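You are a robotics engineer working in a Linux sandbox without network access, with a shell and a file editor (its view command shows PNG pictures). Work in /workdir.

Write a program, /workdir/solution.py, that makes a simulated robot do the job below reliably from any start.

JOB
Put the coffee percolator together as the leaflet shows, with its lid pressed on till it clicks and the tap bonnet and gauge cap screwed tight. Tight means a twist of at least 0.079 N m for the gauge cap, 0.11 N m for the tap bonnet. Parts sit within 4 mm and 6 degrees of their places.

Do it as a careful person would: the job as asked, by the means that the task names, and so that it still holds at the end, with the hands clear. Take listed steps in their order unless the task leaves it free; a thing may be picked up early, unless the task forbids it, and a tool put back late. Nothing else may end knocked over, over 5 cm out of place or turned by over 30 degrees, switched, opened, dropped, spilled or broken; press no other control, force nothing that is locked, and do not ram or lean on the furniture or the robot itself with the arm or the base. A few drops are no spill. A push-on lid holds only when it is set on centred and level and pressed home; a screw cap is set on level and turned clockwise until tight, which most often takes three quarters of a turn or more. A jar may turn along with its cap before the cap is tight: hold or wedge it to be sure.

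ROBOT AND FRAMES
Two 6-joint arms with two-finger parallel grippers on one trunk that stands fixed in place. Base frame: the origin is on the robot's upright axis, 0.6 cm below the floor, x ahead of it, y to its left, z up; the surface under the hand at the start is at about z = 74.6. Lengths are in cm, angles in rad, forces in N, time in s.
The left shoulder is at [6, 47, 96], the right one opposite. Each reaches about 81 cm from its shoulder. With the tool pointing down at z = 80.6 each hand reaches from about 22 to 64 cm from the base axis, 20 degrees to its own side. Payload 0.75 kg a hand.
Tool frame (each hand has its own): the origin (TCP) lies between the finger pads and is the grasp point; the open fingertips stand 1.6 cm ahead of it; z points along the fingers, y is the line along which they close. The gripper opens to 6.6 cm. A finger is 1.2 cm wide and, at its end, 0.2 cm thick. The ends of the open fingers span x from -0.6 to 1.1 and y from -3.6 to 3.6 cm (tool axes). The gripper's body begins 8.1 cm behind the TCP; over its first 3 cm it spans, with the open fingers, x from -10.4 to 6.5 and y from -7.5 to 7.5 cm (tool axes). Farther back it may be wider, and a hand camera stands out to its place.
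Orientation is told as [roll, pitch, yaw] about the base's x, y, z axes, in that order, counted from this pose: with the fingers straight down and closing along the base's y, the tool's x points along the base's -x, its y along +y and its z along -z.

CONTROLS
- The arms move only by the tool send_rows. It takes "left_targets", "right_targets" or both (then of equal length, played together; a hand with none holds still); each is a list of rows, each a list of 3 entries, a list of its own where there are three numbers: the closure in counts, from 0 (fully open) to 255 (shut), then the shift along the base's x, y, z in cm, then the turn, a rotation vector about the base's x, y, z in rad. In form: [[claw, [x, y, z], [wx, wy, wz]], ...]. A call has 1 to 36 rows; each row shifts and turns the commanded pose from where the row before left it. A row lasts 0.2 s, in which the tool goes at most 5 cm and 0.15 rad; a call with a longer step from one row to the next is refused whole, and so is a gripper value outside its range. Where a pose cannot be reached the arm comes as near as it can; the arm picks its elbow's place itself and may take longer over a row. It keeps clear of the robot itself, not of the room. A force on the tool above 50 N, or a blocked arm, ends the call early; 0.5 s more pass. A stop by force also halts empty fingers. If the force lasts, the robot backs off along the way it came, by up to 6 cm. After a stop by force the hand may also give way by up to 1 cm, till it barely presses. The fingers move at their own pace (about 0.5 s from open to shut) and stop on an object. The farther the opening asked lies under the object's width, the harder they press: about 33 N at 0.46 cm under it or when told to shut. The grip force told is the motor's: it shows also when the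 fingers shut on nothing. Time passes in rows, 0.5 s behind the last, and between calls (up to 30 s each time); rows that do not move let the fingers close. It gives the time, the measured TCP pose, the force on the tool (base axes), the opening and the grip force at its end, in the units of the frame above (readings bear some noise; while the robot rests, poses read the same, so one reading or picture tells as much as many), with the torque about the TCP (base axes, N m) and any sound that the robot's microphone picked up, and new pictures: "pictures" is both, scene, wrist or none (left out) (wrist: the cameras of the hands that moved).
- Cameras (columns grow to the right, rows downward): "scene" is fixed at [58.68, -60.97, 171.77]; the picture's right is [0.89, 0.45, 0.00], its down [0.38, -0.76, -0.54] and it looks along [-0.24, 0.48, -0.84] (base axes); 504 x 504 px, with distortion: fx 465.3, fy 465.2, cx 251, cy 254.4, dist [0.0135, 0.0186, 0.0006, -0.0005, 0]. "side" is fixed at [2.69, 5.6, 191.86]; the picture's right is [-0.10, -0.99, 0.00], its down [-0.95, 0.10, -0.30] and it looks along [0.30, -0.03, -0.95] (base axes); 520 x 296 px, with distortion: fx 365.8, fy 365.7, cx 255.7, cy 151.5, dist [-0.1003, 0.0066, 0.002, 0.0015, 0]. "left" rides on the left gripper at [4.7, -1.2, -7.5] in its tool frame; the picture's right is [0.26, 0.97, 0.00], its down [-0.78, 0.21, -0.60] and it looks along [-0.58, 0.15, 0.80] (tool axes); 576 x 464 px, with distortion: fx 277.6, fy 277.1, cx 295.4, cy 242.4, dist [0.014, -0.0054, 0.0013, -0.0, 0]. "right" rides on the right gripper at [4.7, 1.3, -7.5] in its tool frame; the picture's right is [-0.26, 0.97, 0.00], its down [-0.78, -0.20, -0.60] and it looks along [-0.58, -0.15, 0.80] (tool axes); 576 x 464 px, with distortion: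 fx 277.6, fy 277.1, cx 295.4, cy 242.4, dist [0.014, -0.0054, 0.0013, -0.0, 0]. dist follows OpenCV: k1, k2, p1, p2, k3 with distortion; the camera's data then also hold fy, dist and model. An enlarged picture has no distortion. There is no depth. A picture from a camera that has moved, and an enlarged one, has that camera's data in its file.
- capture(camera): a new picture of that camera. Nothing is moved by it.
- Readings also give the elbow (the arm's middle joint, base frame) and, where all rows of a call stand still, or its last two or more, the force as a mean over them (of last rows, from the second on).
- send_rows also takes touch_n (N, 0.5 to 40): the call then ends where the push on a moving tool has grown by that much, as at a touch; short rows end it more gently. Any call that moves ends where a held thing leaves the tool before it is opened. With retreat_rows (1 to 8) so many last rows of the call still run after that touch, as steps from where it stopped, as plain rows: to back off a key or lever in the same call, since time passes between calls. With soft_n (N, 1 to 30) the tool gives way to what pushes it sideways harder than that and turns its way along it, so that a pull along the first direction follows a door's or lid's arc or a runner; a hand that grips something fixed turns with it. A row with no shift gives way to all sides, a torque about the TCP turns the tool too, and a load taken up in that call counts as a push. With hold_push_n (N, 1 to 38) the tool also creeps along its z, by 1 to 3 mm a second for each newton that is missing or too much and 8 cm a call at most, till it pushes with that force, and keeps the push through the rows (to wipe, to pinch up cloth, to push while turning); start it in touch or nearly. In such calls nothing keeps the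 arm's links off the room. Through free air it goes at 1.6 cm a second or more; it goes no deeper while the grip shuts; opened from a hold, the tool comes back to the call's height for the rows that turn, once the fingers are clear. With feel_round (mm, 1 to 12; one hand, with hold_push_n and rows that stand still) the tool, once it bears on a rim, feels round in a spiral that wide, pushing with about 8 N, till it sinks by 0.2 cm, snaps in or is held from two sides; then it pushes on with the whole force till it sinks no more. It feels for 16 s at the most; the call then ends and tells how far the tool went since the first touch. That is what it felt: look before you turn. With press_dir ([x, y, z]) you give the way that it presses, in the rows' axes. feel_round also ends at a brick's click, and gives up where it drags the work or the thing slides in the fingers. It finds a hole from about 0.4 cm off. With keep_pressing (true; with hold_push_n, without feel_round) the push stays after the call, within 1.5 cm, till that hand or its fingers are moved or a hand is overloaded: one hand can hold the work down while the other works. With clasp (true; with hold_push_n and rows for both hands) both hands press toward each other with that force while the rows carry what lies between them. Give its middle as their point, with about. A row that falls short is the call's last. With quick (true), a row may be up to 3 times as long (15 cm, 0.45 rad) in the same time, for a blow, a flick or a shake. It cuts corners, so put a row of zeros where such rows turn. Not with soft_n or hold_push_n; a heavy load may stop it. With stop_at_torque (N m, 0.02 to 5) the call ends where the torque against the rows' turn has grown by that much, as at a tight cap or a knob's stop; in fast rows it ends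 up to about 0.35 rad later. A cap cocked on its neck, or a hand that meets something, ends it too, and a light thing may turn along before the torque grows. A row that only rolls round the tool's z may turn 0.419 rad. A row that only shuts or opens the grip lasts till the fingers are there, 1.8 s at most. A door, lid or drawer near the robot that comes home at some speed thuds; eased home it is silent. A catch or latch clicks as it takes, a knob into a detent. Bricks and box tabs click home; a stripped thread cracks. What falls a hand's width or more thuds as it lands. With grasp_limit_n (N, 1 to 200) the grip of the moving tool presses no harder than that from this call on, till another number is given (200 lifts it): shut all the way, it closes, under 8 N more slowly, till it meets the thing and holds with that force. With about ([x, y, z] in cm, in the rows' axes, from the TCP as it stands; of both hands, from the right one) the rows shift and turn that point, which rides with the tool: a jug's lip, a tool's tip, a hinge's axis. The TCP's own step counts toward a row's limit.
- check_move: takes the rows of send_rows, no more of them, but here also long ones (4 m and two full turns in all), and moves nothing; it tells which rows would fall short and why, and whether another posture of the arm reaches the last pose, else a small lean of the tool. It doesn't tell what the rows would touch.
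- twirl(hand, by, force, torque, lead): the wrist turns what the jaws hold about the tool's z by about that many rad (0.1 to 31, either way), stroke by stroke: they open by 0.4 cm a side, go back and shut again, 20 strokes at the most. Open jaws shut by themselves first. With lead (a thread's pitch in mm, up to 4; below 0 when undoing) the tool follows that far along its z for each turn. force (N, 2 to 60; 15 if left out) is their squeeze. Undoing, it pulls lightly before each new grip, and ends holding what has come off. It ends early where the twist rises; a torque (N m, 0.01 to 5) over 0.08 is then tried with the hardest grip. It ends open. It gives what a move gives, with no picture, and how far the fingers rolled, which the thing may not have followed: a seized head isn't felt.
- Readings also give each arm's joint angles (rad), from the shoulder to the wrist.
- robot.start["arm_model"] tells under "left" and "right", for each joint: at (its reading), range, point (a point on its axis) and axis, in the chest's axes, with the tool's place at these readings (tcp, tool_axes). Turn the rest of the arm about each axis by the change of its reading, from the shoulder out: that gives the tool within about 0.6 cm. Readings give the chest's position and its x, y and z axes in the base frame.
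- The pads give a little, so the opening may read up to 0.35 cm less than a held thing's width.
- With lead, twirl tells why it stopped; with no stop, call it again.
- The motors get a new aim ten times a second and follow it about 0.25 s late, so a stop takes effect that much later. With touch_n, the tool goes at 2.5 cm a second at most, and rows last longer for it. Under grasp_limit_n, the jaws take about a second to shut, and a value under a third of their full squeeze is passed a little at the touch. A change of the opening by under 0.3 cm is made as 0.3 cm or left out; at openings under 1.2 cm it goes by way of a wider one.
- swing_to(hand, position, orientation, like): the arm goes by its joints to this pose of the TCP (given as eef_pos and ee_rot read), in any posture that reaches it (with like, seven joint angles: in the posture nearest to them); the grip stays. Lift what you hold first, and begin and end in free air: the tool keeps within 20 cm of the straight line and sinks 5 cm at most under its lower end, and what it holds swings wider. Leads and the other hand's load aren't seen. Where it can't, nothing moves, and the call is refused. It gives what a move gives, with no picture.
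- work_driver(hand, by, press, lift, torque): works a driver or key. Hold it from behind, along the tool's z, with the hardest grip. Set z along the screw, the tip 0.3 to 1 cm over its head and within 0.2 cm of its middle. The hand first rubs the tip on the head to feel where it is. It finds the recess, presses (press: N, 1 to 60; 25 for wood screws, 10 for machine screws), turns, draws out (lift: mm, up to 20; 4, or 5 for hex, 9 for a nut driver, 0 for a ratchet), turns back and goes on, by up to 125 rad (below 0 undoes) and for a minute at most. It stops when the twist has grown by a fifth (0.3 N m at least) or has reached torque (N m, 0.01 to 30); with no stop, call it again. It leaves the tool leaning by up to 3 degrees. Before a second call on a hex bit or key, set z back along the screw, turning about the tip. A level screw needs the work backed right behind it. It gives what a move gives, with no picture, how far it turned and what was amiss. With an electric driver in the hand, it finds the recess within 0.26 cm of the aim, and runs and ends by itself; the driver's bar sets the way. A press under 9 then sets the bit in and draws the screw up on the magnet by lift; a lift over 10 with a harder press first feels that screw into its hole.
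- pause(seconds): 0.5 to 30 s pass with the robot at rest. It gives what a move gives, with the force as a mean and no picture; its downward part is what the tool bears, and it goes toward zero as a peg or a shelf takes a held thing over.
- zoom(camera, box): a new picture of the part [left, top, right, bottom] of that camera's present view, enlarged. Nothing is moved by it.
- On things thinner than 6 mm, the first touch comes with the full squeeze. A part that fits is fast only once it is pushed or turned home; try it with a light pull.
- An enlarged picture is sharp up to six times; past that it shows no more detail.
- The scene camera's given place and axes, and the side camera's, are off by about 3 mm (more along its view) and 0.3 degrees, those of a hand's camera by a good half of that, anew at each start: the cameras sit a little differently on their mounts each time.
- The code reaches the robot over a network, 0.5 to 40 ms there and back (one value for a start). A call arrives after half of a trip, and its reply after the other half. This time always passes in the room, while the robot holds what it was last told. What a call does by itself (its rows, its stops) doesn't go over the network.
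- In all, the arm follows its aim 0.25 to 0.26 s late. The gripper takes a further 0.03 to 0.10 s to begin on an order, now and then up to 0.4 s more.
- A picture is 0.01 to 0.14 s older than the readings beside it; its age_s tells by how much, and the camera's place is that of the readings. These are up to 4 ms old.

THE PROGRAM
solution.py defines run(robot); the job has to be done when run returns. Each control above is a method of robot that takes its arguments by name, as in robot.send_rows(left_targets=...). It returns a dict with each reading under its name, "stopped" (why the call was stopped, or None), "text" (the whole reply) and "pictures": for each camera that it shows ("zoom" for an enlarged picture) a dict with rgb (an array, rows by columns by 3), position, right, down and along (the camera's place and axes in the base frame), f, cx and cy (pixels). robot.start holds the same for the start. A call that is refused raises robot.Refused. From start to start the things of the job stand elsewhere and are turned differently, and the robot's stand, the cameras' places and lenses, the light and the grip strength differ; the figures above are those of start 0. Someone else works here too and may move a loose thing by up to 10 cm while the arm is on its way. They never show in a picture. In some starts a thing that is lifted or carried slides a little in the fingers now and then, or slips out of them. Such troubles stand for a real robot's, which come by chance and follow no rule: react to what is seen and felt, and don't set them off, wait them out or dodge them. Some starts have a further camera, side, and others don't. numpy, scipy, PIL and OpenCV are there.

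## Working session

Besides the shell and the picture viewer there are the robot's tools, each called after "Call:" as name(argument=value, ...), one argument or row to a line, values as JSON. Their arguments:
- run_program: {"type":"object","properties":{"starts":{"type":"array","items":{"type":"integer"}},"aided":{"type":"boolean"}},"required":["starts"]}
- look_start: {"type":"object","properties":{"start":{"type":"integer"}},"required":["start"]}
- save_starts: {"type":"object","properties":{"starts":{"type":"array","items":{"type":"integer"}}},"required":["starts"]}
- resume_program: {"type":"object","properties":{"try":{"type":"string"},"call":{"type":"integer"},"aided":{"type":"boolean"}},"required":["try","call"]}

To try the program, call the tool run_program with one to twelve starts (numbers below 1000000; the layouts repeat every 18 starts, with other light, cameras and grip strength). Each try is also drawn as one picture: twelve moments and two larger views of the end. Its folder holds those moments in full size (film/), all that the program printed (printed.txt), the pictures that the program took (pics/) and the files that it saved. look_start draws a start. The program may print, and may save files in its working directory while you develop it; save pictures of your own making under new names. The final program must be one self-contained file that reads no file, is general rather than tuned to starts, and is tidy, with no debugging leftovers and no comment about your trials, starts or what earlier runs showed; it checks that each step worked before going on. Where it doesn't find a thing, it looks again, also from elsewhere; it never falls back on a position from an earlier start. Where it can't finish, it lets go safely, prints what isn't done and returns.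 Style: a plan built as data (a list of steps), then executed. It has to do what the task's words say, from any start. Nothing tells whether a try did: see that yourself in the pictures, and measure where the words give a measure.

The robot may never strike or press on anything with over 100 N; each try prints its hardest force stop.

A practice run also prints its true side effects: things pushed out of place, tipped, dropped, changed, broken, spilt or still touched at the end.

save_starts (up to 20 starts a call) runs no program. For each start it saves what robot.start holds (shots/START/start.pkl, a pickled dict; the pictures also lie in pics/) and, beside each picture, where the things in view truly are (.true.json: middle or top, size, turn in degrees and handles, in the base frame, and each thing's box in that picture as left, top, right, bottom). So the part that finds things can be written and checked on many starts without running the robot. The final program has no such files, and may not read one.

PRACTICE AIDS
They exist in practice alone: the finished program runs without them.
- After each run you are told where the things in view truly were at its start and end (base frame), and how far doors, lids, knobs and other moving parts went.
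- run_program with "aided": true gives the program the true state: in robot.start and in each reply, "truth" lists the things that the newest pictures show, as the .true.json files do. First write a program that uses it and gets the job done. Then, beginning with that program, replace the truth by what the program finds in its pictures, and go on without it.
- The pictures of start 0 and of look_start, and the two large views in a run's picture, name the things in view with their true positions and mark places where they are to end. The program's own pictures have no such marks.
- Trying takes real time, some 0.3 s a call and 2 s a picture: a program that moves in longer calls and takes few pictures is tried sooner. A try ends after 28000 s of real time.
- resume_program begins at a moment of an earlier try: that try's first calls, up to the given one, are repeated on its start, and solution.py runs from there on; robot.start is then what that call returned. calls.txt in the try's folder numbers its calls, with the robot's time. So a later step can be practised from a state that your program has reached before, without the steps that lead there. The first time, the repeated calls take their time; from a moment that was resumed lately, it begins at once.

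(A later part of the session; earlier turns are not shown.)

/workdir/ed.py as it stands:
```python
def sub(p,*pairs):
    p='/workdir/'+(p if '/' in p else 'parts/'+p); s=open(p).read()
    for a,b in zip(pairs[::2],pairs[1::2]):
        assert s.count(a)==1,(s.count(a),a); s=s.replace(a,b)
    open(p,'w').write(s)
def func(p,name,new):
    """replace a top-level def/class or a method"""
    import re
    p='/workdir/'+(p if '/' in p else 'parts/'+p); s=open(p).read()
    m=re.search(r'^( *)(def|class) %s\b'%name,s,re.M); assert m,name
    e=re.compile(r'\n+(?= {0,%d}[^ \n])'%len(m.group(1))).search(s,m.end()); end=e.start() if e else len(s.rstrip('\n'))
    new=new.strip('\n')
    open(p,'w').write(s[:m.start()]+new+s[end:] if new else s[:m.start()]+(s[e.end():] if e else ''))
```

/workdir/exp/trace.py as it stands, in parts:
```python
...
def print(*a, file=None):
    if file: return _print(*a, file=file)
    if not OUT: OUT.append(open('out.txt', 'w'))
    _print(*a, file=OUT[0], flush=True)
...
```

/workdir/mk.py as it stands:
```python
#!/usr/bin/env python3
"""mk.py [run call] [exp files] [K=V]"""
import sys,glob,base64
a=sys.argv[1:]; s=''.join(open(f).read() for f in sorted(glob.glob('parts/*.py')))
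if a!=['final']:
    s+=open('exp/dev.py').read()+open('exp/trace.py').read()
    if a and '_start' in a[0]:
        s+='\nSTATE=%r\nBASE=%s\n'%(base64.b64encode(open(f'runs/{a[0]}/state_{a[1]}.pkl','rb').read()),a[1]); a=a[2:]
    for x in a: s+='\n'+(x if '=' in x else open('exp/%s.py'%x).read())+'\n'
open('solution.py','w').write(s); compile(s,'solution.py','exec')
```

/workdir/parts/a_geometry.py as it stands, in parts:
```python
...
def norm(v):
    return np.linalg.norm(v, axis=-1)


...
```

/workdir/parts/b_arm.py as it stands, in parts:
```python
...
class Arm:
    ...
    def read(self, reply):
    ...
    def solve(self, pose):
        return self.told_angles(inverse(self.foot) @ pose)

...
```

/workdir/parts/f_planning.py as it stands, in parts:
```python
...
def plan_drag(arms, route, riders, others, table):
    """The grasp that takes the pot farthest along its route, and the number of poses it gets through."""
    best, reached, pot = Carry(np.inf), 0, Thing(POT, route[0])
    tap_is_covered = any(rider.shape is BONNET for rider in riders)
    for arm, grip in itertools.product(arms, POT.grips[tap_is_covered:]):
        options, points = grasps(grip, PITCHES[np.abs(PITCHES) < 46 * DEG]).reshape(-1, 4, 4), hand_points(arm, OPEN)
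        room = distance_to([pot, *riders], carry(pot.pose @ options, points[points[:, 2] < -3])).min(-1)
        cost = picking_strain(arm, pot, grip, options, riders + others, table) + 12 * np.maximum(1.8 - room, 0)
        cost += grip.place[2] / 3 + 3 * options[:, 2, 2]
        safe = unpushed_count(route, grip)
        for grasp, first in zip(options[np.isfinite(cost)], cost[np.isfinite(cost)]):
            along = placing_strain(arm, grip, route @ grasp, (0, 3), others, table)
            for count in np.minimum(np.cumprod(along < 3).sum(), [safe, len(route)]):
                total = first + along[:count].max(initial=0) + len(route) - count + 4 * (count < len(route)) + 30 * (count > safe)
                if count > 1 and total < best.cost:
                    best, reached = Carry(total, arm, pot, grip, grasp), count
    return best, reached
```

```bash
cd /workdir && grep -e 'hold' -e '^==' -e 'FIND stem sp' -e 'FIND percolator pot' -e Trouble runs/041_start197/out.txt | tr -s ' '| cut -c1-140; echo;  grep -e 'hold.*pot' -e '^==' runs/041_start184/out.txt | tr -s ' '| cut -c1-110
```

```text
== #0 step 0 find the pot and its parts cpu 1 mem 99 21:54
 FIND percolator pot 0.35 at [52.71 9.57 84.39] tilt 0 off [-0.08 0.15 -0.01] next 0.00
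 FIND tube holder 0.56 at [ 47.06 -33.69 75.96] tilt 0 off [-0.04 0.11 0.06] next 0.17
 FIND stem spring 0.26 at [25.79 9.59 74.89] tilt 95 off [-17.01 -27.31 -0.61] next 0.26
== #16 step 1 stand the pump stem in the well cpu 80 mem 336 22:02
 #26 fit take_hold pump stem share 0.67 n 131 d [-0.01 0.02 0.01] turn [0. 0. 0.]
 #28 fit take_hold pump stem share 0.66 n 239 d [-0. 0.01 0.03] turn [0. 0. 0.]
 #31 fit take_hold pump stem share 0.60 n 333 d [-0. 0.01 0.03] turn [0. 0. 0.]
 #32 hold left pump stem pitch 30 opening 0.88 q [-0.87 0.41 1.74 0.04 1.5 0.08]
== #66 step 2 slide the spring onto the stem cpu 87 mem 336 22:04
 #69 fit take_hold percolator pot share 0.35 n 772 d [ 0.05 0.03 -0.03] turn [ 0. 0. -0.09]
 #71 fit take_hold percolator pot share 0.34 n 1289 d [ 0.07 0.02 -0.04] turn [ 0. 0. -0.11]
 #74 fit take_hold percolator pot share 0.35 n 1677 d [ 0.06 0.02 -0.04] turn [ 0. 0. -0.1]
 #75 hold left percolator pot pitch 15 opening 2.98 q [-1.03 0.59 1.54 0.3 0.93 -1.31]
 #90 fit take_hold percolator pot share 0.34 n 661 d [-0.07 0.01 0.03] turn [0. 0. 0.14]
 #90 fit take_hold percolator pot share 0.34 n 659 d [-0. -0. 0.] turn [0. 0. 0.]
 #92 fit take_hold percolator pot share 0.40 n 1104 d [ 0.02 0.01 -0.11] turn [0. 0. 0.06]
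 #98 fit take_hold percolator pot share 0.41 n 1491 d [ 0.01 -0. -0.12] turn [0. 0. 0.02]
 #99 hold right percolator pot pitch 15 opening 2.95 q [ 1.16 0.61 1.5 -0.21 0.85 0.83]
 #109 fit take_hold percolator pot share 0.41 n 307 d [ 0.19 -0.01 0. ] turn [ 0. 0. -0.42]
 #111 fit take_hold percolator pot share 0.41 n 595 d [ 0.19 0.04 -0.03] turn [ 0. 0. -0.32]
 #113 fit take_hold percolator pot share 0.37 n 858 d [ 0.21 0.03 -0. ] turn [ 0. 0. -0.29]
 #114 hold right percolator pot pitch 23 opening 2.98 q [ 1.25 0.51 1.72 -0.46 0.69 -2. ]
 #122 fit take_hold percolator pot share 0.43 n 744 d [-0.07 -0.11 -0.1 ] turn [ 0. 0. -0.05]
 #124 fit take_hold percolator pot share 0.42 n 1189 d [-0.07 -0.12 -0.1 ] turn [ 0. 0. -0.05]
 #126 fit take_hold percolator pot share 0.41 n 1573 d [-0.07 -0.13 -0.1 ] turn [ 0. 0. -0.02]
 #127 hold right percolator pot pitch 15 opening 2.98 q [ 1.11 0.46 1.78 -0.19 0.69 0.61]
Trouble while trying to slide the spring onto the stem: no hand can take the stem spring the way it lies
 FIND percolator pot 0.37 at [43.19 5.13 84.42] tilt 0 off [-0.05 0.26 0.02] next 0.00
 FIND tube holder 0.54 at [ 47.06 -33.69 75.9 ] tilt 0 off [-0.04 0.11 0. ] next 0.23
 FIND stem spring 0.27 at [42.7 37.32 75.4 ] tilt 0 off [-0.1 0.42 -0.1 ] next 0.18
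 #165 fit take_hold stem spring share 0.57 n 110 d [ 0.01 -0.21 0.01] turn [0. 0. 0.]
 #167 fit take_hold stem spring share 0.53 n 219 d [ 0.02 -0.22 0.02] turn [0. 0. 0.]
 #169 fit take_hold stem spring share 0.49 n 328 d [ 0.02 -0.21 0.03] turn [0. 0. 0.]
 #170 hold left stem spring pitch 8 opening 1.52 q [-0.21 0.5 1.93 -0.16 0.78 2.18]
== #207 step 3 slide the basket onto the stem cpu 184 mem 336 22:13
 #217 fit take_hold coffee basket share 0.69 n 245 d [ 0.02 -0. -0.13] turn [0. 0. 0.]
 #219 fit take_hold coffee basket share 0.70 n 478 d [ 0.02 -0.01 -0.14] turn [0. 0. 0.]
 #221 fit take_hold coffee basket share 0.67 n 700 d [ 0.02 -0.01 -0.14] turn [0. 0. 0.]
 #222 hold left coffee basket pitch 15 opening 1.55 q [-0.42 0.47 1.92 -0.34 0.86 2.09]
== #260 step 4 lay the spreader on the basket cpu 192 mem 336 22:15
 #271 fit take_hold water spreader share 0.76 n 164 d [ 0.04 -0.01 -0.06] turn [0. 0. 0.]
 #273 fit take_hold water spreader share 0.56 n 321 d [ 0.04 -0.01 -0.06] turn [0. 0. 0.]
 #275 fit take_hold water spreader share 0.58 n 474 d [ 0.07 -0.01 -0.07] turn [0. 0. 0.]
 #276 hold left water spreader pitch 8 opening 2.08 q [-0.01 0.35 2.26 -0.01 0.66 -0.08]
== #309 step 5 press the lid on till it clicks cpu 198 mem 336 22:16
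 #313 fit take_hold percolator pot share 0.34 n 755 d [ 0.04 0.01 -0.02] turn [ 0. 0. -0.12]
 #313 fit take_hold percolator pot share 0.34 n 755 d [ 0. 0. -0.] turn [0. 0. 0.]
 #315 fit take_hold percolator pot share 0.33 n 1255 d [0.05 0.01 0.01] turn [ 0. 0. -0.12]
 #317 fit take_hold percolator pot share 0.36 n 1644 d [0.05 0.01 0.02] turn [ 0. 0. -0.13]
 #318 hold left percolator pot pitch 15 opening 2.98 q [-1.25 0.92 0.91 0.26 1.38 -1.84]
 #337 fit take_hold percolator lid share 0.44 n 157 d [ 0.08 -0.02 0.02] turn [0. 0. 0.]
 #339 fit take_hold percolator lid share 0.43 n 304 d [ 0.08 -0.01 0. ] turn [0. 0. 0.]
 #342 fit take_hold percolator lid share 0.42 n 429 d [ 0.08 0. -0.01] turn [0. 0. 0.]
 #343 hold right percolator lid pitch 30 opening 3.48 q [ 0.5 0.7 1.54 0.52 1.16 -2.22]
== #377 step 6 push the seal into the tap cpu 213 mem 336 22:20
 #389 fit take_hold tap seal share 0.88 n 65 d [-0. 0.1 0.01] turn [0. 0. 0.]
 #391 fit take_hold tap seal share 0.73 n 133 d [ 0.01 0.1 -0. ] turn [0. 0. 0.]
 #394 fit take_hold tap seal share 0.69 n 200 d [0. 0.09 0.01] turn [0. 0. 0.]
 #395 hold left tap seal pitch 8 opening 1.77 q [-1.11 0.62 1.67 0.09 0.73 2.68]
== #437 step 7 screw the tap bonnet tight cpu 220 mem 336 22:27
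 #441 fit take_hold tap bonnet share 0.49 n 181 d [0.05 0.09 0.01] turn [-0.65 6.01 0.22]
 #443 fit take_hold tap bonnet share 0.43 n 401 d [ 0.05 0.07 -0.04] turn [-1.36 5.96 0.37]
 #446 fit take_hold tap bonnet share 0.33 n 622 d [0.13 0.11 0.08] turn [ 1.02 -0.56 0.38]
 #446 fit take_hold tap bonnet share 0.31 n 219 d [0.01 0.01 0.02] turn [0. 0. 0.]
 #447 hold left tap bonnet pitch 105 opening 3.40 q [-0.82 0.51 1.98 -0.66 0.68 -2.11]
 #465 fit take_hold tap bonnet share 0.27 n 222 d [0.12 0.16 0.02] turn [ 3.62 2.03 -0.04]
 #465 fit take_hold tap bonnet share 0.27 n 222 d [-0.01 -0.01 -0. ] turn [0. 0. 0.]
 #467 fit take_hold tap bonnet share 0.26 n 431 d [0.09 0.15 0.04] turn [1.86 0.87 0.19]
 #467 fit take_hold tap bonnet share 0.27 n 206 d [-0. -0. 0.01] turn [0. 0. 0.]
 #469 fit take_hold tap bonnet share 0.26 n 602 d [0.09 0.14 0.04] turn [2.16 0.99 0.09]
 #469 fit take_hold tap bonnet share 0.26 n 169 d [-0. -0. 0.] turn [0. 0. 0.]
 #470 hold left tap bonnet pitch 30 opening 3.42 q [-1.04 0.74 1.98 1.32 1.11 -2.61]
 #498 fit take_hold tap bonnet share 0.04 n 232 d [ 0.39 -0.27 0. ] turn [0. 0. 1.27]
 #498 fit take_hold tap bonnet share 0.04 n 232 d [0.01 0. 0. ] turn [0. 0. 0.]
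Trouble while trying to screw the tap bonnet tight: the tap bonnet is no longer where it was seen
 FIND percolator pot 0.26 at [42.33 4.58 84.42] tilt 0 off [-0.06 0.25 0.02] next 0.00
 FIND percolator pot 0.37 at [42.33 4.59 86.32] tilt 0 off [-0.06 0.25 1.92] next 0.07
 FIND tube holder 0.56 at [ 47.04 -33.7 75.96] tilt 0 off [-0.06 0.1 0.06] next 0.00
 #530 fit take_hold tap bonnet share 0.34 n 230 d [ 0.01 0.01 -0.02] turn [0. 0. 5.18]
 #530 fit take_hold tap bonnet share 0.34 n 230 d [ 0. 0. -0.03] turn [0. 0. 0.]
 #532 fit take_hold tap bonnet share 0.30 n 455 d [ 0.02 -0. -0.04] turn [0. 0. 5.13]
 #532 fit take_hold tap bonnet share 0.30 n 224 d [ 0.02 -0.02 -0.05] turn [0. 0. 0.]
 #535 fit take_hold tap bonnet share 0.28 n 661 d [ 0.02 -0. -0.06] turn [0. 0. 6.31]
 #535 fit take_hold tap bonnet share 0.30 n 206 d [ 0.01 0.01 -0.04] turn [0. 0. 0.]
 #536 hold left tap bonnet pitch 0 opening 0.68 q [-0.63 0.3 2.18 -0. 0.66 -0.37]

== #0 step 0 find the pot and its parts cpu 0 mem 98 21:54
== #16 step 1 stand the pump stem in the well cpu 80 mem 332 22:03
 #18 fit take_hold percolator pot share 0.32 n 832 d [ 0.07 0.15 -0.02] turn [0. 0. 0.69]
 #18 fit take_hold percolator pot share 0.33 n 833 d [ 0.01 0.01 -0.01] turn [0. 0. 0.]
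 #21 fit take_hold percolator pot share 0.32 n 1610 d [ 0.09 0.14 -0.01] turn [0. 0. 0.76]
 #21 fit take_hold percolator pot share 0.34 n 778 d [0.01 0.01 0.01] turn [0. 0. 0.]
 #23 fit take_hold percolator pot share 0.31 n 2293 d [ 0.09 0.18 -0.01] turn [0. 0. 0.72]
 #23 fit take_hold percolator pot share 0.34 n 681 d [ 0.01 0.04 -0.01] turn [0. 0. 0.]
 #24 hold right percolator pot pitch 45 opening 4.99 q [ 0.54 0.9 0.78 0.75 1.15 -1.3 ]
 #39 fit take_hold percolator pot share 0.43 n 700 d [ 0.07 -0.15 -0. ] turn [ 0. 0. -0.13]
 #41 fit take_hold percolator pot share 0.40 n 1424 d [ 0.2 -0.12 -0.02] turn [ 0. 0. -0.55]
 #46 fit take_hold percolator pot share 0.37 n 1960 d [ 0.08 -0.15 -0.03] turn [ 0. 0. -0.12]
 #46 fit take_hold percolator pot share 0.32 n 530 d [-0.04 0.03 -0.02] turn [0. 0. 0.]
 #47 hold left percolator pot pitch 15 opening 4.99 q [-0.94 0.64 1.1 0.24 1.31 -1.21]
== #102 step 2 slide the spring onto the stem cpu 100 mem 332 22:07
== #191 step 3 slide the basket onto the stem cpu 168 mem 332 22:12
== #243 step 4 lay the spreader on the basket cpu 176 mem 332 22:14
== #293 step 5 press the lid on till it clicks cpu 182 mem 332 22:16
 #296 fit take_hold percolator pot share 0.36 n 717 d [ 0.02 0.01 -0.01] turn [ 0. 0. -0.13]
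 #298 fit take_hold percolator pot share 0.36 n 1244 d [ 0.03 0.01 -0.01] turn [ 0. 0. -0.14]
 #300 fit take_hold percolator pot share 0.37 n 1646 d [ 0.04 0. -0. ] turn [ 0. 0. -0.16]
 #301 hold right percolator pot pitch 15 opening 2.96 q [ 0.75 0.79 1.14 0.15 0.99 -0.58]
 #316 fit take_hold percolator pot share 0.36 n 818 d [ 0.04 0.04 -0.02] turn [0. 0. 0.12]
 #318 fit take_hold percolator pot share 0.37 n 1352 d [ 0.04 0.02 -0.03] turn [0. 0. 0.08]
 #320 fit take_hold percolator pot share 0.38 n 1753 d [ 0.05 0.02 -0.02] turn [0. 0. 0.05]
 #321 hold right percolator pot pitch 15 opening 2.96 q [ 0.86 0.55 1.6 0.01 0.73 -0.04]
 #336 fit take_hold percolator pot share 0.34 n 711 d [ 0.03 -0.14 -0.02] turn [ 0. 0. -0.23]
 #336 fit take_hold percolator pot share 0.34 n 711 d [ 0. 0. -0.] turn [0. 0. 0.]
 #338 fit take_hold percolator pot share 0.33 n 1227 d [ 0.04 -0.13 -0.03] turn [ 0. 0. -0.25]
 #342 fit take_hold percolator pot share 0.34 n 1612 d [ 0.03 -0.14 -0.01] turn [ 0. 0. -0.28]
 #343 hold left percolator pot pitch 15 opening 2.96 q [-1.11 0.68 1.37 0.29 1.06 -1.5 ]
== #399 step 6 push the seal into the tap cpu 207 mem 332 22:23
== #458 step 7 screw the tap bonnet tight cpu 217 mem 332 22:33
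 #461 fit take_hold percolator pot share 0.37 n 645 d [-0.03 0.02 -0.01] turn [0. 0. 0.14]
 #463 fit take_hold percolator pot share 0.36 n 1115 d [-0.03 0.02 0.01] turn [0. 0. 0.12]
 #466 fit take_hold percolator pot share 0.37 n 1452 d [-0.03 0.02 0.01] turn [0. 0. 0.12]
 #467 hold left percolator pot pitch 15 opening 2.96 q [-0.89 0.46 1.76 0.22 0.72 -0.78]
 #479 fit take_hold percolator pot share 0.32 n 701 d [ 0.04 -0.04 -0.03] turn [ 0. 0. -0.39]
 #479 fit take_hold percolator pot share 0.32 n 701 d [ 0. 0. -0.] turn [0. 0. 0.]
 #481 fit take_hold percolator pot share 0.33 n 1181 d [ 0.04 -0.04 -0.04] turn [ 0. 0. -0.39]
 #484 fit take_hold percolator pot share 0.33 n 1517 d [ 0.05 -0.04 -0.03] turn [ 0. 0. -0.39]
 #485 hold right percolator pot pitch 15 opening 2.96 q [ 1.03 0.67 1.37 -0.19 0.87 0.63]
```

```bash
cd /workdir && python3 - <<'E'
import ed
ed.sub('parts/f_planning.py', """            for count in np.minimum(np.cumprod(along < 3).sum(), [safe, len(route)]):
""", """            wraps_round = np.r_[False, np.abs(np.diff(arm.solve(route @ grasp)[:, 5])) > math.pi]
            for count in np.minimum(np.cumprod((along < 3) & ~wraps_round).sum(), [safe, len(route)]):
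""")
E
./mk.py neg; sed -n 1,99p parts/b_arm.py | grep -n -A8 -e 'def margin' -e '^JOINT'; python3 - <<'E'
import re,glob,numpy as np,collections
D=collections.defaultdict(list)
for f in sorted(glob.glob('/workdir/runs/03[5-9]*/out.txt')+glob.glob('/workdir/runs/04*/out.txt')):
    for m in re.finditer(r'FIND ([a-z ]+) ([\d.]+) at \[([^\]]*)\] tilt (\d+) (?:off \[([^\]]*)\]|None) next ([\d.]+)',open(f).read()):
        off=m[5] and np.linalg.norm([float(x) for x in m[5].split()][:2])
        D[m[1]].append((float(m[2]),float(m[6])))
        if (off or 0)>1.5 or float(m[6])>.85*float(m[2]): print(f[14:-8],m[1],m[2],m[6],m[3],m[4],off and round(off))
for k,v in D.items(): v=np.array(v); print(k,len(v),np.percentile(v[:,0],[0,5,50]).round(2),np.percentile(v[:,1],[50,95,100]).round(2))
E
```

```text
7:JOINT_LOW = np.array([-2.0, -1.5, 0.58, -2.6, 0.2, -2.95])
8:JOINT_HIGH = np.array([2.0, 1.17, 2.75, 2.6, 2.1, 2.95])
9-DEAD_BAND = np.array([0.0055, 0.012, 0.007, 0.001, 0.001, 0.002])
10-STIFFNESS = np.array([150, 150, 320, 35, 35, 35])  # N m / rad
11-WRIST_FRICTION = 0.06  # N m
12-MAX_ROWS = 36
13-
14-
15-class Arm:
16-    """Kinematics of one arm.
--
82:    def margin(self, q):
83-        """How far true joint angles keep inside the joints' working ranges."""
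84-        motors = q - self.offsets
85-        return np.minimum(motors - JOINT_LOW, JOINT_HIGH - motors).min(-1)
86-
87-    def nudged(self, q, point, shifts):
88-        """Joint angles with which the wrist alone shifts a point of the tool frame sideways."""
89-        places = carry(self.forward(q + 1e-3 * np.eye(7, 6)[[3, 4, 6]]), point[None])[:, 0, :2]
90-        levers = 1e3 * (places[:2] - places[2])
038_start31 water spreader 0.26 0.23 48.91 23.88 75.66 0 1
038_start31 gauge cap 0.12 0.10 65.06 48.32 76.01 90 65
038_start34 tap bonnet 0.21 0.09 38.37 -8.64 74.77 91 11
039_start40 tap bonnet 0.23 0.23 55.31 58.7  75.99 91 66
039_start50 pump stem 0.12 0.09  45.88 -43.9   80.7  0 44
040_start180 gauge cap 0.09 0.08 34.46 -7.78 75.96 0 None
041_start197 stem spring 0.26 0.26 25.79  9.59 74.89 95 32
percolator pot 115 [0.23 0.24 0.34] [0.   0.08 0.13]
tube holder 90 [0.44 0.5  0.56] [0.   0.26 0.27]
tap bonnet 78 [0.21 0.33 0.44] [0.18 0.26 0.31]
gauge cap 86 [0.06 0.2  0.6 ] [0.06 0.15 0.16]
percolator lid 66 [0.47 0.5  0.57] [0.1  0.13 0.14]
coffee basket 54 [0.25 0.28 0.34] [0.11 0.13 0.14]
water spreader 61 [0.25 0.4  0.51] [0.2  0.24 0.25]
pump stem 48 [0.12 0.42 0.52] [0.11 0.13 0.13]
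tap seal 67 [0.44 0.57 0.66] [0.09 0.11 0.12]
stem spring 51 [0.23 0.26 0.3 ] [0.17 0.25 0.26]
gauge tube 1 [0.23 0.23 0.23] [0.09 0.09 0.09]
```

Call:
run_program(
  starts=[184,188,182,200,201,203,204,208,209,220],
  aided=true,
)

```text
start 184: the program ran to its end; ended at 1498 s after 742 calls; force stops 0; side effects: none; picture: runs/042_start184/film.png
truly, at the start (base frame, cm): percolator pot middle [58.2, 6.0, 84.2], turned 92.0 degrees; pump stem middle [34.4, 24.1, 81.0], turned 119.0 degrees; stem spring middle [40.3, 16.1, 75.3], turned 173.0 degrees; coffee basket middle [47.0, 27.5, 76.5], turned 178.0 degrees; water spreader middle [41.3, 47.8, 74.9], turned 99.0 degrees; gauge tube middle [51.0, -30.4, 79.9], turned -83.0 degrees; tap seal middle [39.6, 3.8, 75.3], turned -34.0 degrees; percolator lid middle [43.1, -17.4, 76.5], turned 98.0 degrees; gauge cap middle [50.7, -41.3, 75.3], turned 14.0 degrees; tap bonnet middle [39.8, -3.9, 76.0], turned 171.0 degrees; leaflet middle [66.1, 42.5, 87.5], turned -85.0 degrees
truly, at the end (base frame, cm): percolator pot middle [46.3, -3.8, 84.2], turned -32.0 degrees; pump stem middle [49.0, 0.6, 87.0], turned 11.0 degrees; coffee basket middle [49.0, 0.6, 89.1], turned -113.0 degrees; water spreader middle [49.0, 0.7, 92.1], turned -156.0 degrees; gauge tube middle [42.7, -9.5, 87.4], turned -93.0 degrees; tap seal middle [39.8, -14.2, 83.0], turned -74.0 degrees; percolator lid middle [49.1, 0.6, 95.7], turned 77.0 degrees; gauge cap middle [42.7, -9.6, 91.9], turned 96.0 degrees; tap bonnet middle [39.8, -14.3, 84.9], turned -179.0 degrees

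start 188: the program ran to its end; ended at 1660 s after 625 calls; force stops 0; side effects: perc pot is still touched; picture: runs/042_start188/film.png
truly, at the start (base frame, cm): percolator pot middle [54.6, -4.9, 84.6], turned -91.0 degrees; pump stem middle [35.2, 14.4, 81.3], turned -39.0 degrees; stem spring middle [33.7, -6.0, 75.7], turned -68.0 degrees; coffee basket middle [47.0, 16.1, 76.8], turned -69.0 degrees; water spreader middle [38.5, 34.0, 75.3], turned -131.0 degrees; gauge tube middle [44.9, -46.3, 80.3], turned -73.0 degrees; tap seal middle [38.8, -42.7, 75.7], turned -91.0 degrees; percolator lid middle [45.0, -26.9, 76.9], turned 89.0 degrees; gauge cap middle [30.7, -24.9, 75.7], turned -88.0 degrees; tap bonnet middle [36.7, -53.6, 76.4], turned -19.0 degrees; leaflet middle [64.5, 33.4, 87.8], turned -88.0 degrees
truly, at the end (base frame, cm): percolator pot middle [28.1, -6.3, 84.4], turned 32.0 degrees; pump stem middle [23.4, -1.8, 86.4], turned 102.0 degrees; coffee basket middle [22.4, -1.8, 88.4], turned 19.0 degrees; water spreader middle [21.2, -1.8, 91.1], turned -19.0 degrees; gauge tube middle [44.9, -46.3, 80.3], turned -73.0 degrees; tap seal middle [34.6, -16.8, 84.7], turned -19.0 degrees; percolator lid middle [23.1, -2.0, 95.1], turned -62.0 degrees; gauge cap middle [30.7, -24.9, 75.7], turned -88.0 degrees; tap bonnet middle [34.1, -16.9, 86.8], turned 73.0 degrees; tube holder middle [44.9, -46.3, 76.1], turned -73.0 degrees; stand mixer plug middle [37.9, 89.6, 99.6], turned 92.0 degrees
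truly, parts that move: stand mixer head turns from 0 (shut) to 50 (open) degrees: -0 at the start, -0 to -0 on the way, -0 at the end
FAILED at step 7

start 182: the program ran to its end; ended at 1312 s after 635 calls; force stops 0; side effects: none; picture: runs/042_start182/film.png
truly, at the start (base frame, cm): percolator pot middle [49.1, -5.3, 84.1], turned 86.0 degrees; pump stem middle [28.7, 19.0, 80.9], turned 144.0 degrees; stem spring middle [31.3, 7.2, 75.2], turned -128.0 degrees; coffee basket middle [39.9, 13.3, 76.4], turned -93.0 degrees; water spreader middle [35.7, 36.8, 74.8], turned 31.0 degrees; gauge tube middle [41.5, -43.8, 79.8], turned -93.0 degrees; tap seal middle [26.1, 7.0, 75.2], turned 140.0 degrees; percolator lid middle [33.9, -29.5, 76.4], turned 91.0 degrees; gauge cap middle [34.0, -45.6, 75.2], turned -57.0 degrees; tap bonnet middle [33.8, -52.4, 75.9], turned 180.0 degrees; leaflet middle [56.1, -41.0, 87.4], turned 89.0 degrees; tube holder middle [41.5, -43.8, 75.6], turned -93.0 degrees; leaflet middle [57.7, 32.9, 87.4], turned -91.0 degrees; brass cross middle [67.1, -15.0, 77.2], turned 89.0 degrees
truly, at the end (base frame, cm): percolator pot middle [28.5, -11.3, 84.1], turned -36.0 degrees; pump stem middle [31.5, -7.2, 86.9], turned 35.0 degrees; coffee basket middle [31.5, -7.2, 89.1], turned -173.0 degrees; water spreader middle [31.5, -7.2, 92.0], turned 146.0 degrees; gauge tube middle [24.5, -16.8, 87.3], turned -180.0 degrees; tap seal middle [21.2, -21.4, 82.9], turned -149.0 degrees; percolator lid middle [31.5, -7.1, 95.6], turned -34.0 degrees; gauge cap middle [24.5, -16.9, 91.8], turned 119.0 degrees; tap bonnet middle [21.3, -21.4, 84.8], turned 25.0 degrees; tube holder middle [41.6,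 -43.8, 75.6], turned -93.0 degrees; stand mixer plug middle [33.5, 90.2, 99.1], turned 89.0 degrees; leaflet middle [56.1, -41.0, 87.4], turned 89.0 degrees; stand mixer cord middle [38.4, 87.3, 92.9]
truly, parts that move: stand mixer head turns from 0 (shut) to 50 (open) degrees: -0 at the start, -0 to -0 on the way, -0 at the end; stand mixer beater turns from 0 (shut) to 180 (open) degrees: 0 at the start, 0 to 0 on the way, 0 at the end

start 200: the program ran to its end; ended at 1531 s after 732 calls; force stops 0; side effects: none; picture: runs/042_start200/film.png
truly, at the start (base frame, cm): percolator pot middle [49.1, -5.3, 84.1], turned 86.0 degrees; pump stem middle [28.7, 19.0, 80.9], turned 144.0 degrees; stem spring middle [31.3, 7.2, 75.2], turned -128.0 degrees; coffee basket middle [39.9, 13.3, 76.4], turned -93.0 degrees; water spreader middle [35.7, 36.8, 74.8], turned 31.0 degrees; gauge tube middle [41.5, -43.8, 79.8], turned -93.0 degrees; tap seal middle [26.1, 7.0, 75.2], turned 140.0 degrees; percolator lid middle [33.9, -29.5, 76.4], turned 91.0 degrees; gauge cap middle [34.0, -45.6, 75.2], turned -57.0 degrees; tap bonnet middle [33.8, -52.5, 75.9], turned 180.0 degrees; leaflet middle [57.7, 32.9, 87.4], turned -91.0 degrees; tube holder middle [41.5, -43.8, 75.6], turned -93.0 degrees; leaflet middle [56.1, -41.1, 87.4], turned 89.0 degrees; brass cross middle [67.1, -15.0, 77.2], turned 89.0 degrees
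truly, at the end (base frame, cm): percolator pot middle [29.5, -11.5, 84.1], turned -164.0 degrees; pump stem middle [30.9, -16.4, 86.9], turned -110.0 degrees; coffee basket middle [30.9, -16.3, 89.0], turned 117.0 degrees; water spreader middle [30.9, -16.3, 92.0], turned 2.0 degrees; gauge tube middle [27.6, -4.9, 87.3], turned 65.0 degrees; tap seal middle [26.1, 0.3, 82.9], turned 125.0 degrees; percolator lid middle [30.9, -16.4, 95.6], turned -178.0 degrees; gauge cap middle [27.6, -4.9, 91.8], turned 125.0 degrees; tap bonnet middle [26.1, 0.4, 84.8], turned -164.0 degrees; tube holder middle [41.4, -43.8, 75.6], turned -93.0 degrees; leaflet middle [56.1, -41.1, 87.4], turned 89.0 degrees
truly, parts that move: stand mixer head turns from 0 (shut) to 50 (open) degrees: -0 at the start, -0 to -0 on the way, -0 at the end; stand mixer beater turns from 0 (shut) to 180 (open) degrees: 0 at the start, 0 to 0 on the way, 0 at the end

start 201: the program ran to its end; ended at 1573 s after 762 calls; force stops 0; side effects: none; picture: runs/042_start201/film.png
truly, at the start (base frame, cm): percolator pot middle [53.0, 0.0, 84.8], turned -92.0 degrees; pump stem middle [34.0, 33.2, 81.6], turned -170.0 degrees; stem spring middle [35.2, 22.6, 75.9], turned 110.0 degrees; coffee basket middle [45.3, 23.0, 77.1], turned -66.0 degrees; water spreader middle [41.1, 45.1, 75.5], turned -15.0 degrees; gauge tube middle [45.3, -40.6, 80.5], turned -105.0 degrees; tap seal middle [42.5, -46.9, 75.9], turned 112.0 degrees; percolator lid middle [42.7, -24.3, 77.1], turned 87.0 degrees; gauge cap middle [33.0, -39.6, 75.9], turned 97.0 degrees; tap bonnet middle [28.9, -27.6, 76.6], turned -128.0 degrees; tube holder middle [45.3, -40.6, 76.3], turned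 -105.0 degrees; leaflet middle [61.7, -38.7, 88.1], turned 87.0 degrees; leaflet middle [65.2, 35.3, 88.1], turned -93.0 degrees
truly, at the end (base frame, cm): percolator pot middle [38.7, -8.1, 84.8], turned -32.0 degrees; pump stem middle [41.4, -3.7, 87.6], turned 83.0 degrees; coffee basket middle [41.4, -3.8, 89.8], turned -32.0 degrees; water spreader middle [41.4, -3.8, 92.7], turned -155.0 degrees; gauge tube middle [35.1, -13.9, 88.0], turned 109.0 degrees; tap seal middle [32.2, -18.6, 83.5], turned -142.0 degrees; percolator lid middle [41.3, -3.7, 96.3], turned -137.0 degrees; gauge cap middle [35.1, -13.9, 92.5], turned -12.0 degrees; tap bonnet middle [32.2, -18.6, 85.5], turned 179.0 degrees; tube holder middle [45.2, -40.6, 76.3], turned -105.0 degrees

start 203: the program ran to its end; ended at 1471 s after 797 calls; force stops 0; side effects: none; picture: runs/042_start203/film.png
truly, at the start (base frame, cm): percolator pot middle [52.4, 5.1, 84.4], turned -85.0 degrees; pump stem middle [34.0, -2.9, 81.2], turned -136.0 degrees; stem spring middle [28.2, 20.2, 75.5], turned 165.0 degrees; coffee basket middle [38.8, 23.1, 76.7], turned -1.0 degrees; water spreader middle [37.2, 39.5, 75.1], turned 163.0 degrees; gauge tube middle [47.9, -38.7, 80.1], turned -106.0 degrees; tap seal middle [32.7, -39.1, 75.5], turned 40.0 degrees; percolator lid middle [44.5, -22.0, 76.7], turned 91.0 degrees; gauge cap middle [47.2, -45.2, 75.5], turned 156.0 degrees; tap bonnet middle [31.3, -21.4, 76.2], turned -55.0 degrees
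truly, at the end (base frame, cm): percolator pot middle [38.3, -3.6, 84.4], turned -29.0 degrees; pump stem middle [40.8, 0.8, 87.2], turned 176.0 degrees; water spreader middle [40.8, 0.7, 92.3], turned -96.0 degrees; gauge tube middle [35.0, -9.6, 87.6], turned 46.0 degrees; percolator lid middle [40.8, 0.8, 95.9], turned -151.0 degrees; gauge cap middle [34.9, -9.6, 92.1], turned -86.0 degrees; tap bonnet middle [32.2, -14.4, 85.1], turned -21.0 degrees; tube holder middle [47.8, -38.7, 75.9], turned -106.0 degrees

start 204: the program ran to its end; ended at 122 s after 50 calls; force stops 0; side effects: perc pot is still touched; picture: runs/042_start204/film.png
truly, at the start (base frame, cm): percolator pot middle [56.0, -11.4, 84.0], turned -84.0 degrees; pump stem middle [40.0, 7.7, 80.7], turned -63.0 degrees; stem spring middle [37.6, 15.5, 75.1], turned 114.0 degrees; coffee basket middle [51.6, 10.6, 76.2], turned -82.0 degrees; water spreader middle [47.7, 26.6, 74.7], turned -39.0 degrees; gauge tube middle [57.4, -54.2, 79.7], turned -68.0 degrees; tap seal middle [38.7, -21.8, 75.1], turned 93.0 degrees; percolator lid middle [52.2, -33.9, 76.3], turned 93.0 degrees; gauge cap middle [43.8, -51.6, 75.1], turned -32.0 degrees; tap bonnet middle [39.7, -29.0, 75.8], turned 97.0 degrees
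truly, at the end (base frame, cm): percolator pot middle [57.0, -15.3, 84.3], turned -38.0 degrees; pump stem middle [40.0, 7.7, 80.7], turned -63.0 degrees; stem spring middle [37.6, 15.5, 75.1], turned 114.0 degrees; coffee basket middle [51.6, 10.6, 76.2], turned -82.0 degrees; water spreader middle [47.7, 26.6, 74.7], turned -39.0 degrees; gauge tube middle [57.4, -54.2, 79.7], turned -68.0 degrees; tap seal middle [38.7, -21.8, 75.1], turned 93.0 degrees; percolator lid middle [52.2, -33.9, 76.3], turned 93.0 degrees; gauge cap middle [43.8, -51.6, 75.1], turned -32.0 degrees; tap bonnet middle [39.7, -29.0, 75.8], turned 97.0 degrees; tube holder middle [57.4, -54.2, 75.5], turned -68.0 degrees; leaflet middle [72.4, -46.5, 87.2], turned 93.0 degrees; brass cross middle [81.8, -19.8, 77.1], turned 93.0 degrees
FAILED at step 1

start 208: the program ran to its end; ended at 1572 s after 790 calls; force stops 0; side effects: none; picture: runs/042_start208/film.png
truly, at the start (base frame, cm): percolator pot middle [55.9, -5.8, 83.7], turned -87.0 degrees; pump stem middle [33.6, 15.4, 80.5], turned 180.0 degrees; stem spring middle [31.7, 2.7, 74.8], turned 43.0 degrees; coffee basket middle [47.1, 12.9, 76.0], turned -91.0 degrees; water spreader middle [40.3, 32.8, 74.4], turned 131.0 degrees; gauge tube middle [49.8, -49.5, 79.4], turned -85.0 degrees; tap seal middle [34.7, -5.8, 74.8], turned 92.0 degrees; percolator lid middle [46.2, -30.1, 76.0], turned 92.0 degrees; gauge cap middle [39.5, -42.7, 74.8], turned -13.0 degrees; tap bonnet middle [32.6, -26.0, 75.5], turned -165.0 degrees; leaflet middle [64.0, 31.2, 87.0], turned -88.0 degrees; tube holder middle [49.8, -49.5, 75.2], turned -85.0 degrees
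truly, at the end (base frame, cm): percolator pot middle [43.4, -9.3, 83.7], turned -47.0 degrees; pump stem middle [47.2, -5.8, 86.5], turned 157.0 degrees; coffee basket middle [47.2, -5.8, 88.7], turned -52.0 degrees; water spreader middle [47.3, -5.9, 91.6], turned -24.0 degrees; gauge tube middle [38.4, -13.9, 86.9], turned 118.0 degrees; tap seal middle [34.4, -17.7, 82.5], turned 47.0 degrees; percolator lid middle [47.2, -5.8, 95.2], turned -122.0 degrees; gauge cap middle [38.4, -14.0, 91.4], turned 178.0 degrees; tap bonnet middle [34.3, -17.7, 84.4], turned -168.0 degrees; tube holder middle [49.8, -49.5, 75.2], turned -85.0 degrees; stand mixer plug middle [36.7, 87.1, 98.7], turned 92.0 degrees; stand mixer cord middle [41.8, 84.4, 92.5]
truly, parts that move: stand mixer head turns from 0 (shut) to 50 (open) degrees: -0 at the start, -0 to -0 on the way, -0 at the end; stand mixer beater turns from 0 (shut) to 180 (open) degrees: 0 at the start, 0 to 0 on the way, 0 at the end

start 209: the program ran to its end; ended at 1382 s after 672 calls; force stops 0; side effects: none; picture: runs/042_start209/film.png
truly, at the start (base frame, cm): percolator pot middle [52.7, -1.0, 84.6], turned -100.0 degrees; pump stem middle [33.2, 5.3, 81.4], turned -10.0 degrees; stem spring middle [51.5, 26.6, 75.7], turned -91.0 degrees; coffee basket middle [40.0, 25.7, 76.9], turned 156.0 degrees; water spreader middle [40.2, 43.3, 75.3], turned -122.0 degrees; gauge tube middle [38.1, -42.0, 80.3], turned -98.0 degrees; tap seal middle [37.9, 15.1, 75.7], turned -60.0 degrees; percolator lid middle [43.6, -25.9, 76.9], turned 94.0 degrees; gauge cap middle [47.7, -50.9, 75.7], turned -36.0 degrees; tap bonnet middle [30.9, -20.3, 76.4], turned 95.0 degrees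; leaflet middle [66.0, 35.9, 87.9], turned -91.0 degrees; tube holder middle [38.1, -42.0, 76.1], turned -98.0 degrees
truly, at the end (base frame, cm): percolator pot middle [41.4, -2.7, 84.6], turned -92.0 degrees; pump stem middle [46.5, -2.9, 87.4], turned -99.0 degrees; coffee basket middle [46.5, -2.8, 89.6], turned 15.0 degrees; water spreader middle [46.5, -2.8, 92.5], turned 82.0 degrees; gauge tube middle [34.5, -2.4, 87.8], turned 84.0 degrees; tap seal middle [29.1, -2.3, 83.4], turned -45.0 degrees; percolator lid middle [46.5, -2.9, 96.1], turned 34.0 degrees; gauge cap middle [34.5, -2.4, 92.3], turned -51.0 degrees; tap bonnet middle [29.0, -2.2, 85.3], turned 5.0 degrees; tube holder middle [38.0, -42.0, 76.1], turned -98.0 degrees

start 220: the program ran to its end; ended at 2101 s after 894 calls; force stops 0; side effects: perc pot is still touched; picture: runs/042_start220/film.png
truly, at the start (base frame, cm): percolator pot middle [58.2, 6.0, 84.2], turned 92.0 degrees; pump stem middle [34.4, 24.1, 81.0], turned 119.0 degrees; stem spring middle [40.3, 16.1, 75.3], turned 173.0 degrees; coffee basket middle [47.0, 27.5, 76.5], turned 178.0 degrees; water spreader middle [41.3, 47.8, 74.9], turned 99.0 degrees; gauge tube middle [51.0, -30.4, 79.9], turned -83.0 degrees; tap seal middle [39.6, 3.8, 75.3], turned -34.0 degrees; percolator lid middle [43.1, -17.4, 76.5], turned 98.0 degrees; gauge cap middle [50.7, -41.3, 75.3], turned 14.0 degrees; tap bonnet middle [39.8, -3.9, 76.0], turned 171.0 degrees; tube holder middle [51.0, -30.4, 75.7], turned -83.0 degrees
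truly, at the end (base frame, cm): percolator pot middle [31.1, -8.0, 84.1], turned 88.0 degrees; pump stem middle [23.8, -8.0, 84.8], turned 139.0 degrees; coffee basket middle [22.5, -8.2, 86.6], turned 8.0 degrees; water spreader middle [21.1, -8.4, 89.2], turned -41.0 degrees; gauge tube middle [36.5, -8.6, 89.2], turned -90.0 degrees; percolator lid middle [22.5, -8.4, 93.3], turned 164.0 degrees; gauge cap middle [50.8, -41.3, 75.3], turned -43.0 degrees; tap bonnet middle [42.5, -8.8, 88.6], turned 176.0 degrees
FAILED at step 9
```

```bash
cd /workdir; grep -H -e Trouble runs/042_*/out.txt | sed 's/runs.042_start//; s/.out.txt//; s/Trouble while trying to//' | cut -c1-150 | uniq -c; grep -h 'THREAD.*False' runs/042_*/out.txt; sed -i 's/Pool(4)/Pool(2)/' td3.py; python3 td3.py 042 | cut -c1-700
```

```text
      1 184: screw the tap bonnet tight: the tap bonnet is no longer where it was seen
      1 188: lay the spreader on the basket: stopped in row 7 (left hand): the held thing left the tool; the commanded pose is now the measured one
      1 188: lay the spreader on the basket: stopped in row 8 (left hand): the held thing left the tool; the commanded pose is now the measured one
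      1 188: screw the tap bonnet tight: stopped in row 22 (right hand): the held thing left the tool; the commanded pose is now the measured one
      6 188: screw the tap bonnet tight: the pot is not to be seen
      1 200: push the seal into the tap: the tap seal is no longer where it was seen
      1 201: lay the spreader on the basket: stopped in row 7 (left hand): the held thing left the tool; the commanded pose is now the measured one
      7 204: stand the pump stem in the well: row 1 steps farther than a row can; nothing moved
      7 204: take the hands away: row 1 steps farther than a row can; nothing moved
      1 208: screw the tap bonnet tight: the tap bonnet is no longer where it was seen
      1 209: lay the spreader on the basket: the water spreader is no longer where it was seen
      1 220: screw the tap bonnet tight: the tap bonnet can't be put down the way it sits in the fingers
      1 220: screw the gauge cap tight: the pot is no longer where it was seen
      6 220: screw the gauge cap tight: the pot is not to be seen
  #773 THREAD gauge cap False 17.27 -> 17.44 turned -0.10
042_start182 #23 r p0 w4.96: | d -2,3 F -3,3,0 tilt 0 h 0.0 | d -2,2 F -1,5,2 tilt 0 h 0.1 | d -2,2 F 0,4,1 tilt 0 h 0.1 | d -2,2 F -1,6,2 tilt 1 h 0.1 | d -2,2 F -3,6,3 tilt 1 h 0.1 | d -2,2 F 1,15,10 tilt 1 h 0.2 | d -2,1 F 1,20,16 tilt 2 h 0.2 | d -2,1 F -1,22,15 tilt 2 h 0.0 | d -2,1 F -6,17,15 tilt 3 h -0.0 | d -1,1 F -7,15,15 tilt 3 h -0.1 | d -1,1 F -9,15,13 tilt 3 h -0.1
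042_start184 #25 r p45 w4.99: | d -1,2 F -7,3,-0 tilt 0 h 0.1 | d -1,2 F -5,1,-1 tilt 0 h 0.3 | d -1,2 F -7,-0,-2 tilt 0 h 0.6 | d -1,2 F -5,-1,-1 tilt 0 h 0.9 | d -1,2 F 2,7,0 tilt 0 h 1.4 | d -1,2 F 4,6,1 tilt 0 h 1.9 | d -1,1 F 3,6,-0 tilt 0 h 2.3 | d -1,2 F 1,3,-3 tilt 1 h 2.6
042_start184 #50 l p15 w4.99: | d -1,3 F 2,2,3 tilt 0 h -0.0 | d -2,2 F -1,3,0 tilt 0 h -0.1 | d -1,2 F -4,1,1 tilt 0 h -0.2
042_start200 #24 r p0 w4.99: | d -2,2 F -4,3,2 tilt 0 h -0.0 | d -2,2 F -5,4,1 tilt 0 h -0.1 | d -2,2 F -5,2,-2 tilt 0 h -0.1 | d -2,2 F -3,1,-3 tilt 0 h -0.1 | d -2,2 F -3,-0,-4 tilt 0 h -0.1 | d -2,2 F 0,5,-3 tilt 0 h -0.1 | d -2,1 F -1,4,-1 tilt 0 h -0.1 | d -2,1 F -1,5,-1 tilt 0 h -0.1 | d -2,1 F -2,3,-4 tilt 0 h -0.1 | d -1,1 F -1,3,-4 tilt 0 h -0.1 | d -0,2 F -2,2,-2 tilt 0 h -0.1
042_start203 #28 l p30 w5.00: | d 2,-3 F 2,-2,-0 tilt 0 h 0.0 | d 1,-3 F 1,-3,-1 tilt 1 h 0.2 | d 0,-3 F -2,-5,0 tilt 0 h 0.1 | d 0,-3 F 1,-3,-0 tilt 0 h 0.2 | d -0,-2 F -4,-5,-0 tilt 0 h 0.2 | d -0,-2 F -2,-5,0 tilt 0 h 0.3 | d -0,-2 F -2,-4,-1 tilt 0 h 0.4 | d 0,-2 F 4,-3,0 tilt 0 h 0.6 | d -1,-2 F -3,-3,-1 tilt 0 h 0.6
042_start220 #25 r p45 w4.98: | d -1,2 F -2,2,0 tilt 0 h 0.2 | d -1,2 F -2,-1,-1 tilt 0 h 0.4 | d -1,2 F -6,-2,-1 tilt 0 h 0.6 | d -1,1 F -6,-2,-2 tilt 0 h 0.9 | d -1,2 F 2,3,-1 tilt 0 h 1.3 | d -1,2 F 0,2,-2 tilt 0 h 1.8 | d -1,2 F 0,4,-1 tilt 0 h 2.2 | d -1,2 F 2,5,-1 tilt 0 h 2.6
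042_start220 #49 l p23 w4.98: | d -0,3 F 0,3,0 tilt 0 h -0.1 | d -2,2 F -3,4,2 tilt 0 h -0.1 | d -3,2 F -4,3,0 tilt 0 h -0.2
042_start220 #667 l p15 w4.98: | d 2,0 F 10,8,6 tilt 1 h 0.2 | d 2,-1 F 10,4,6 tilt 0 h 0.0 | d 2,-2 F 9,3,6 tilt 0 h 0.1 | d 2,-3 F 12,1,4 tilt 0 h 0.1 | d 1,-3 F 11,-3,6 tilt 0 h 0.2/workdir/td3.py:29: SyntaxWarning: invalid escape sequence '\d'
  if '|' in l and (' w4' in l or ' w5' in l or re.search('tilt ([3-9]|\d\d)',l)): print(l)
```

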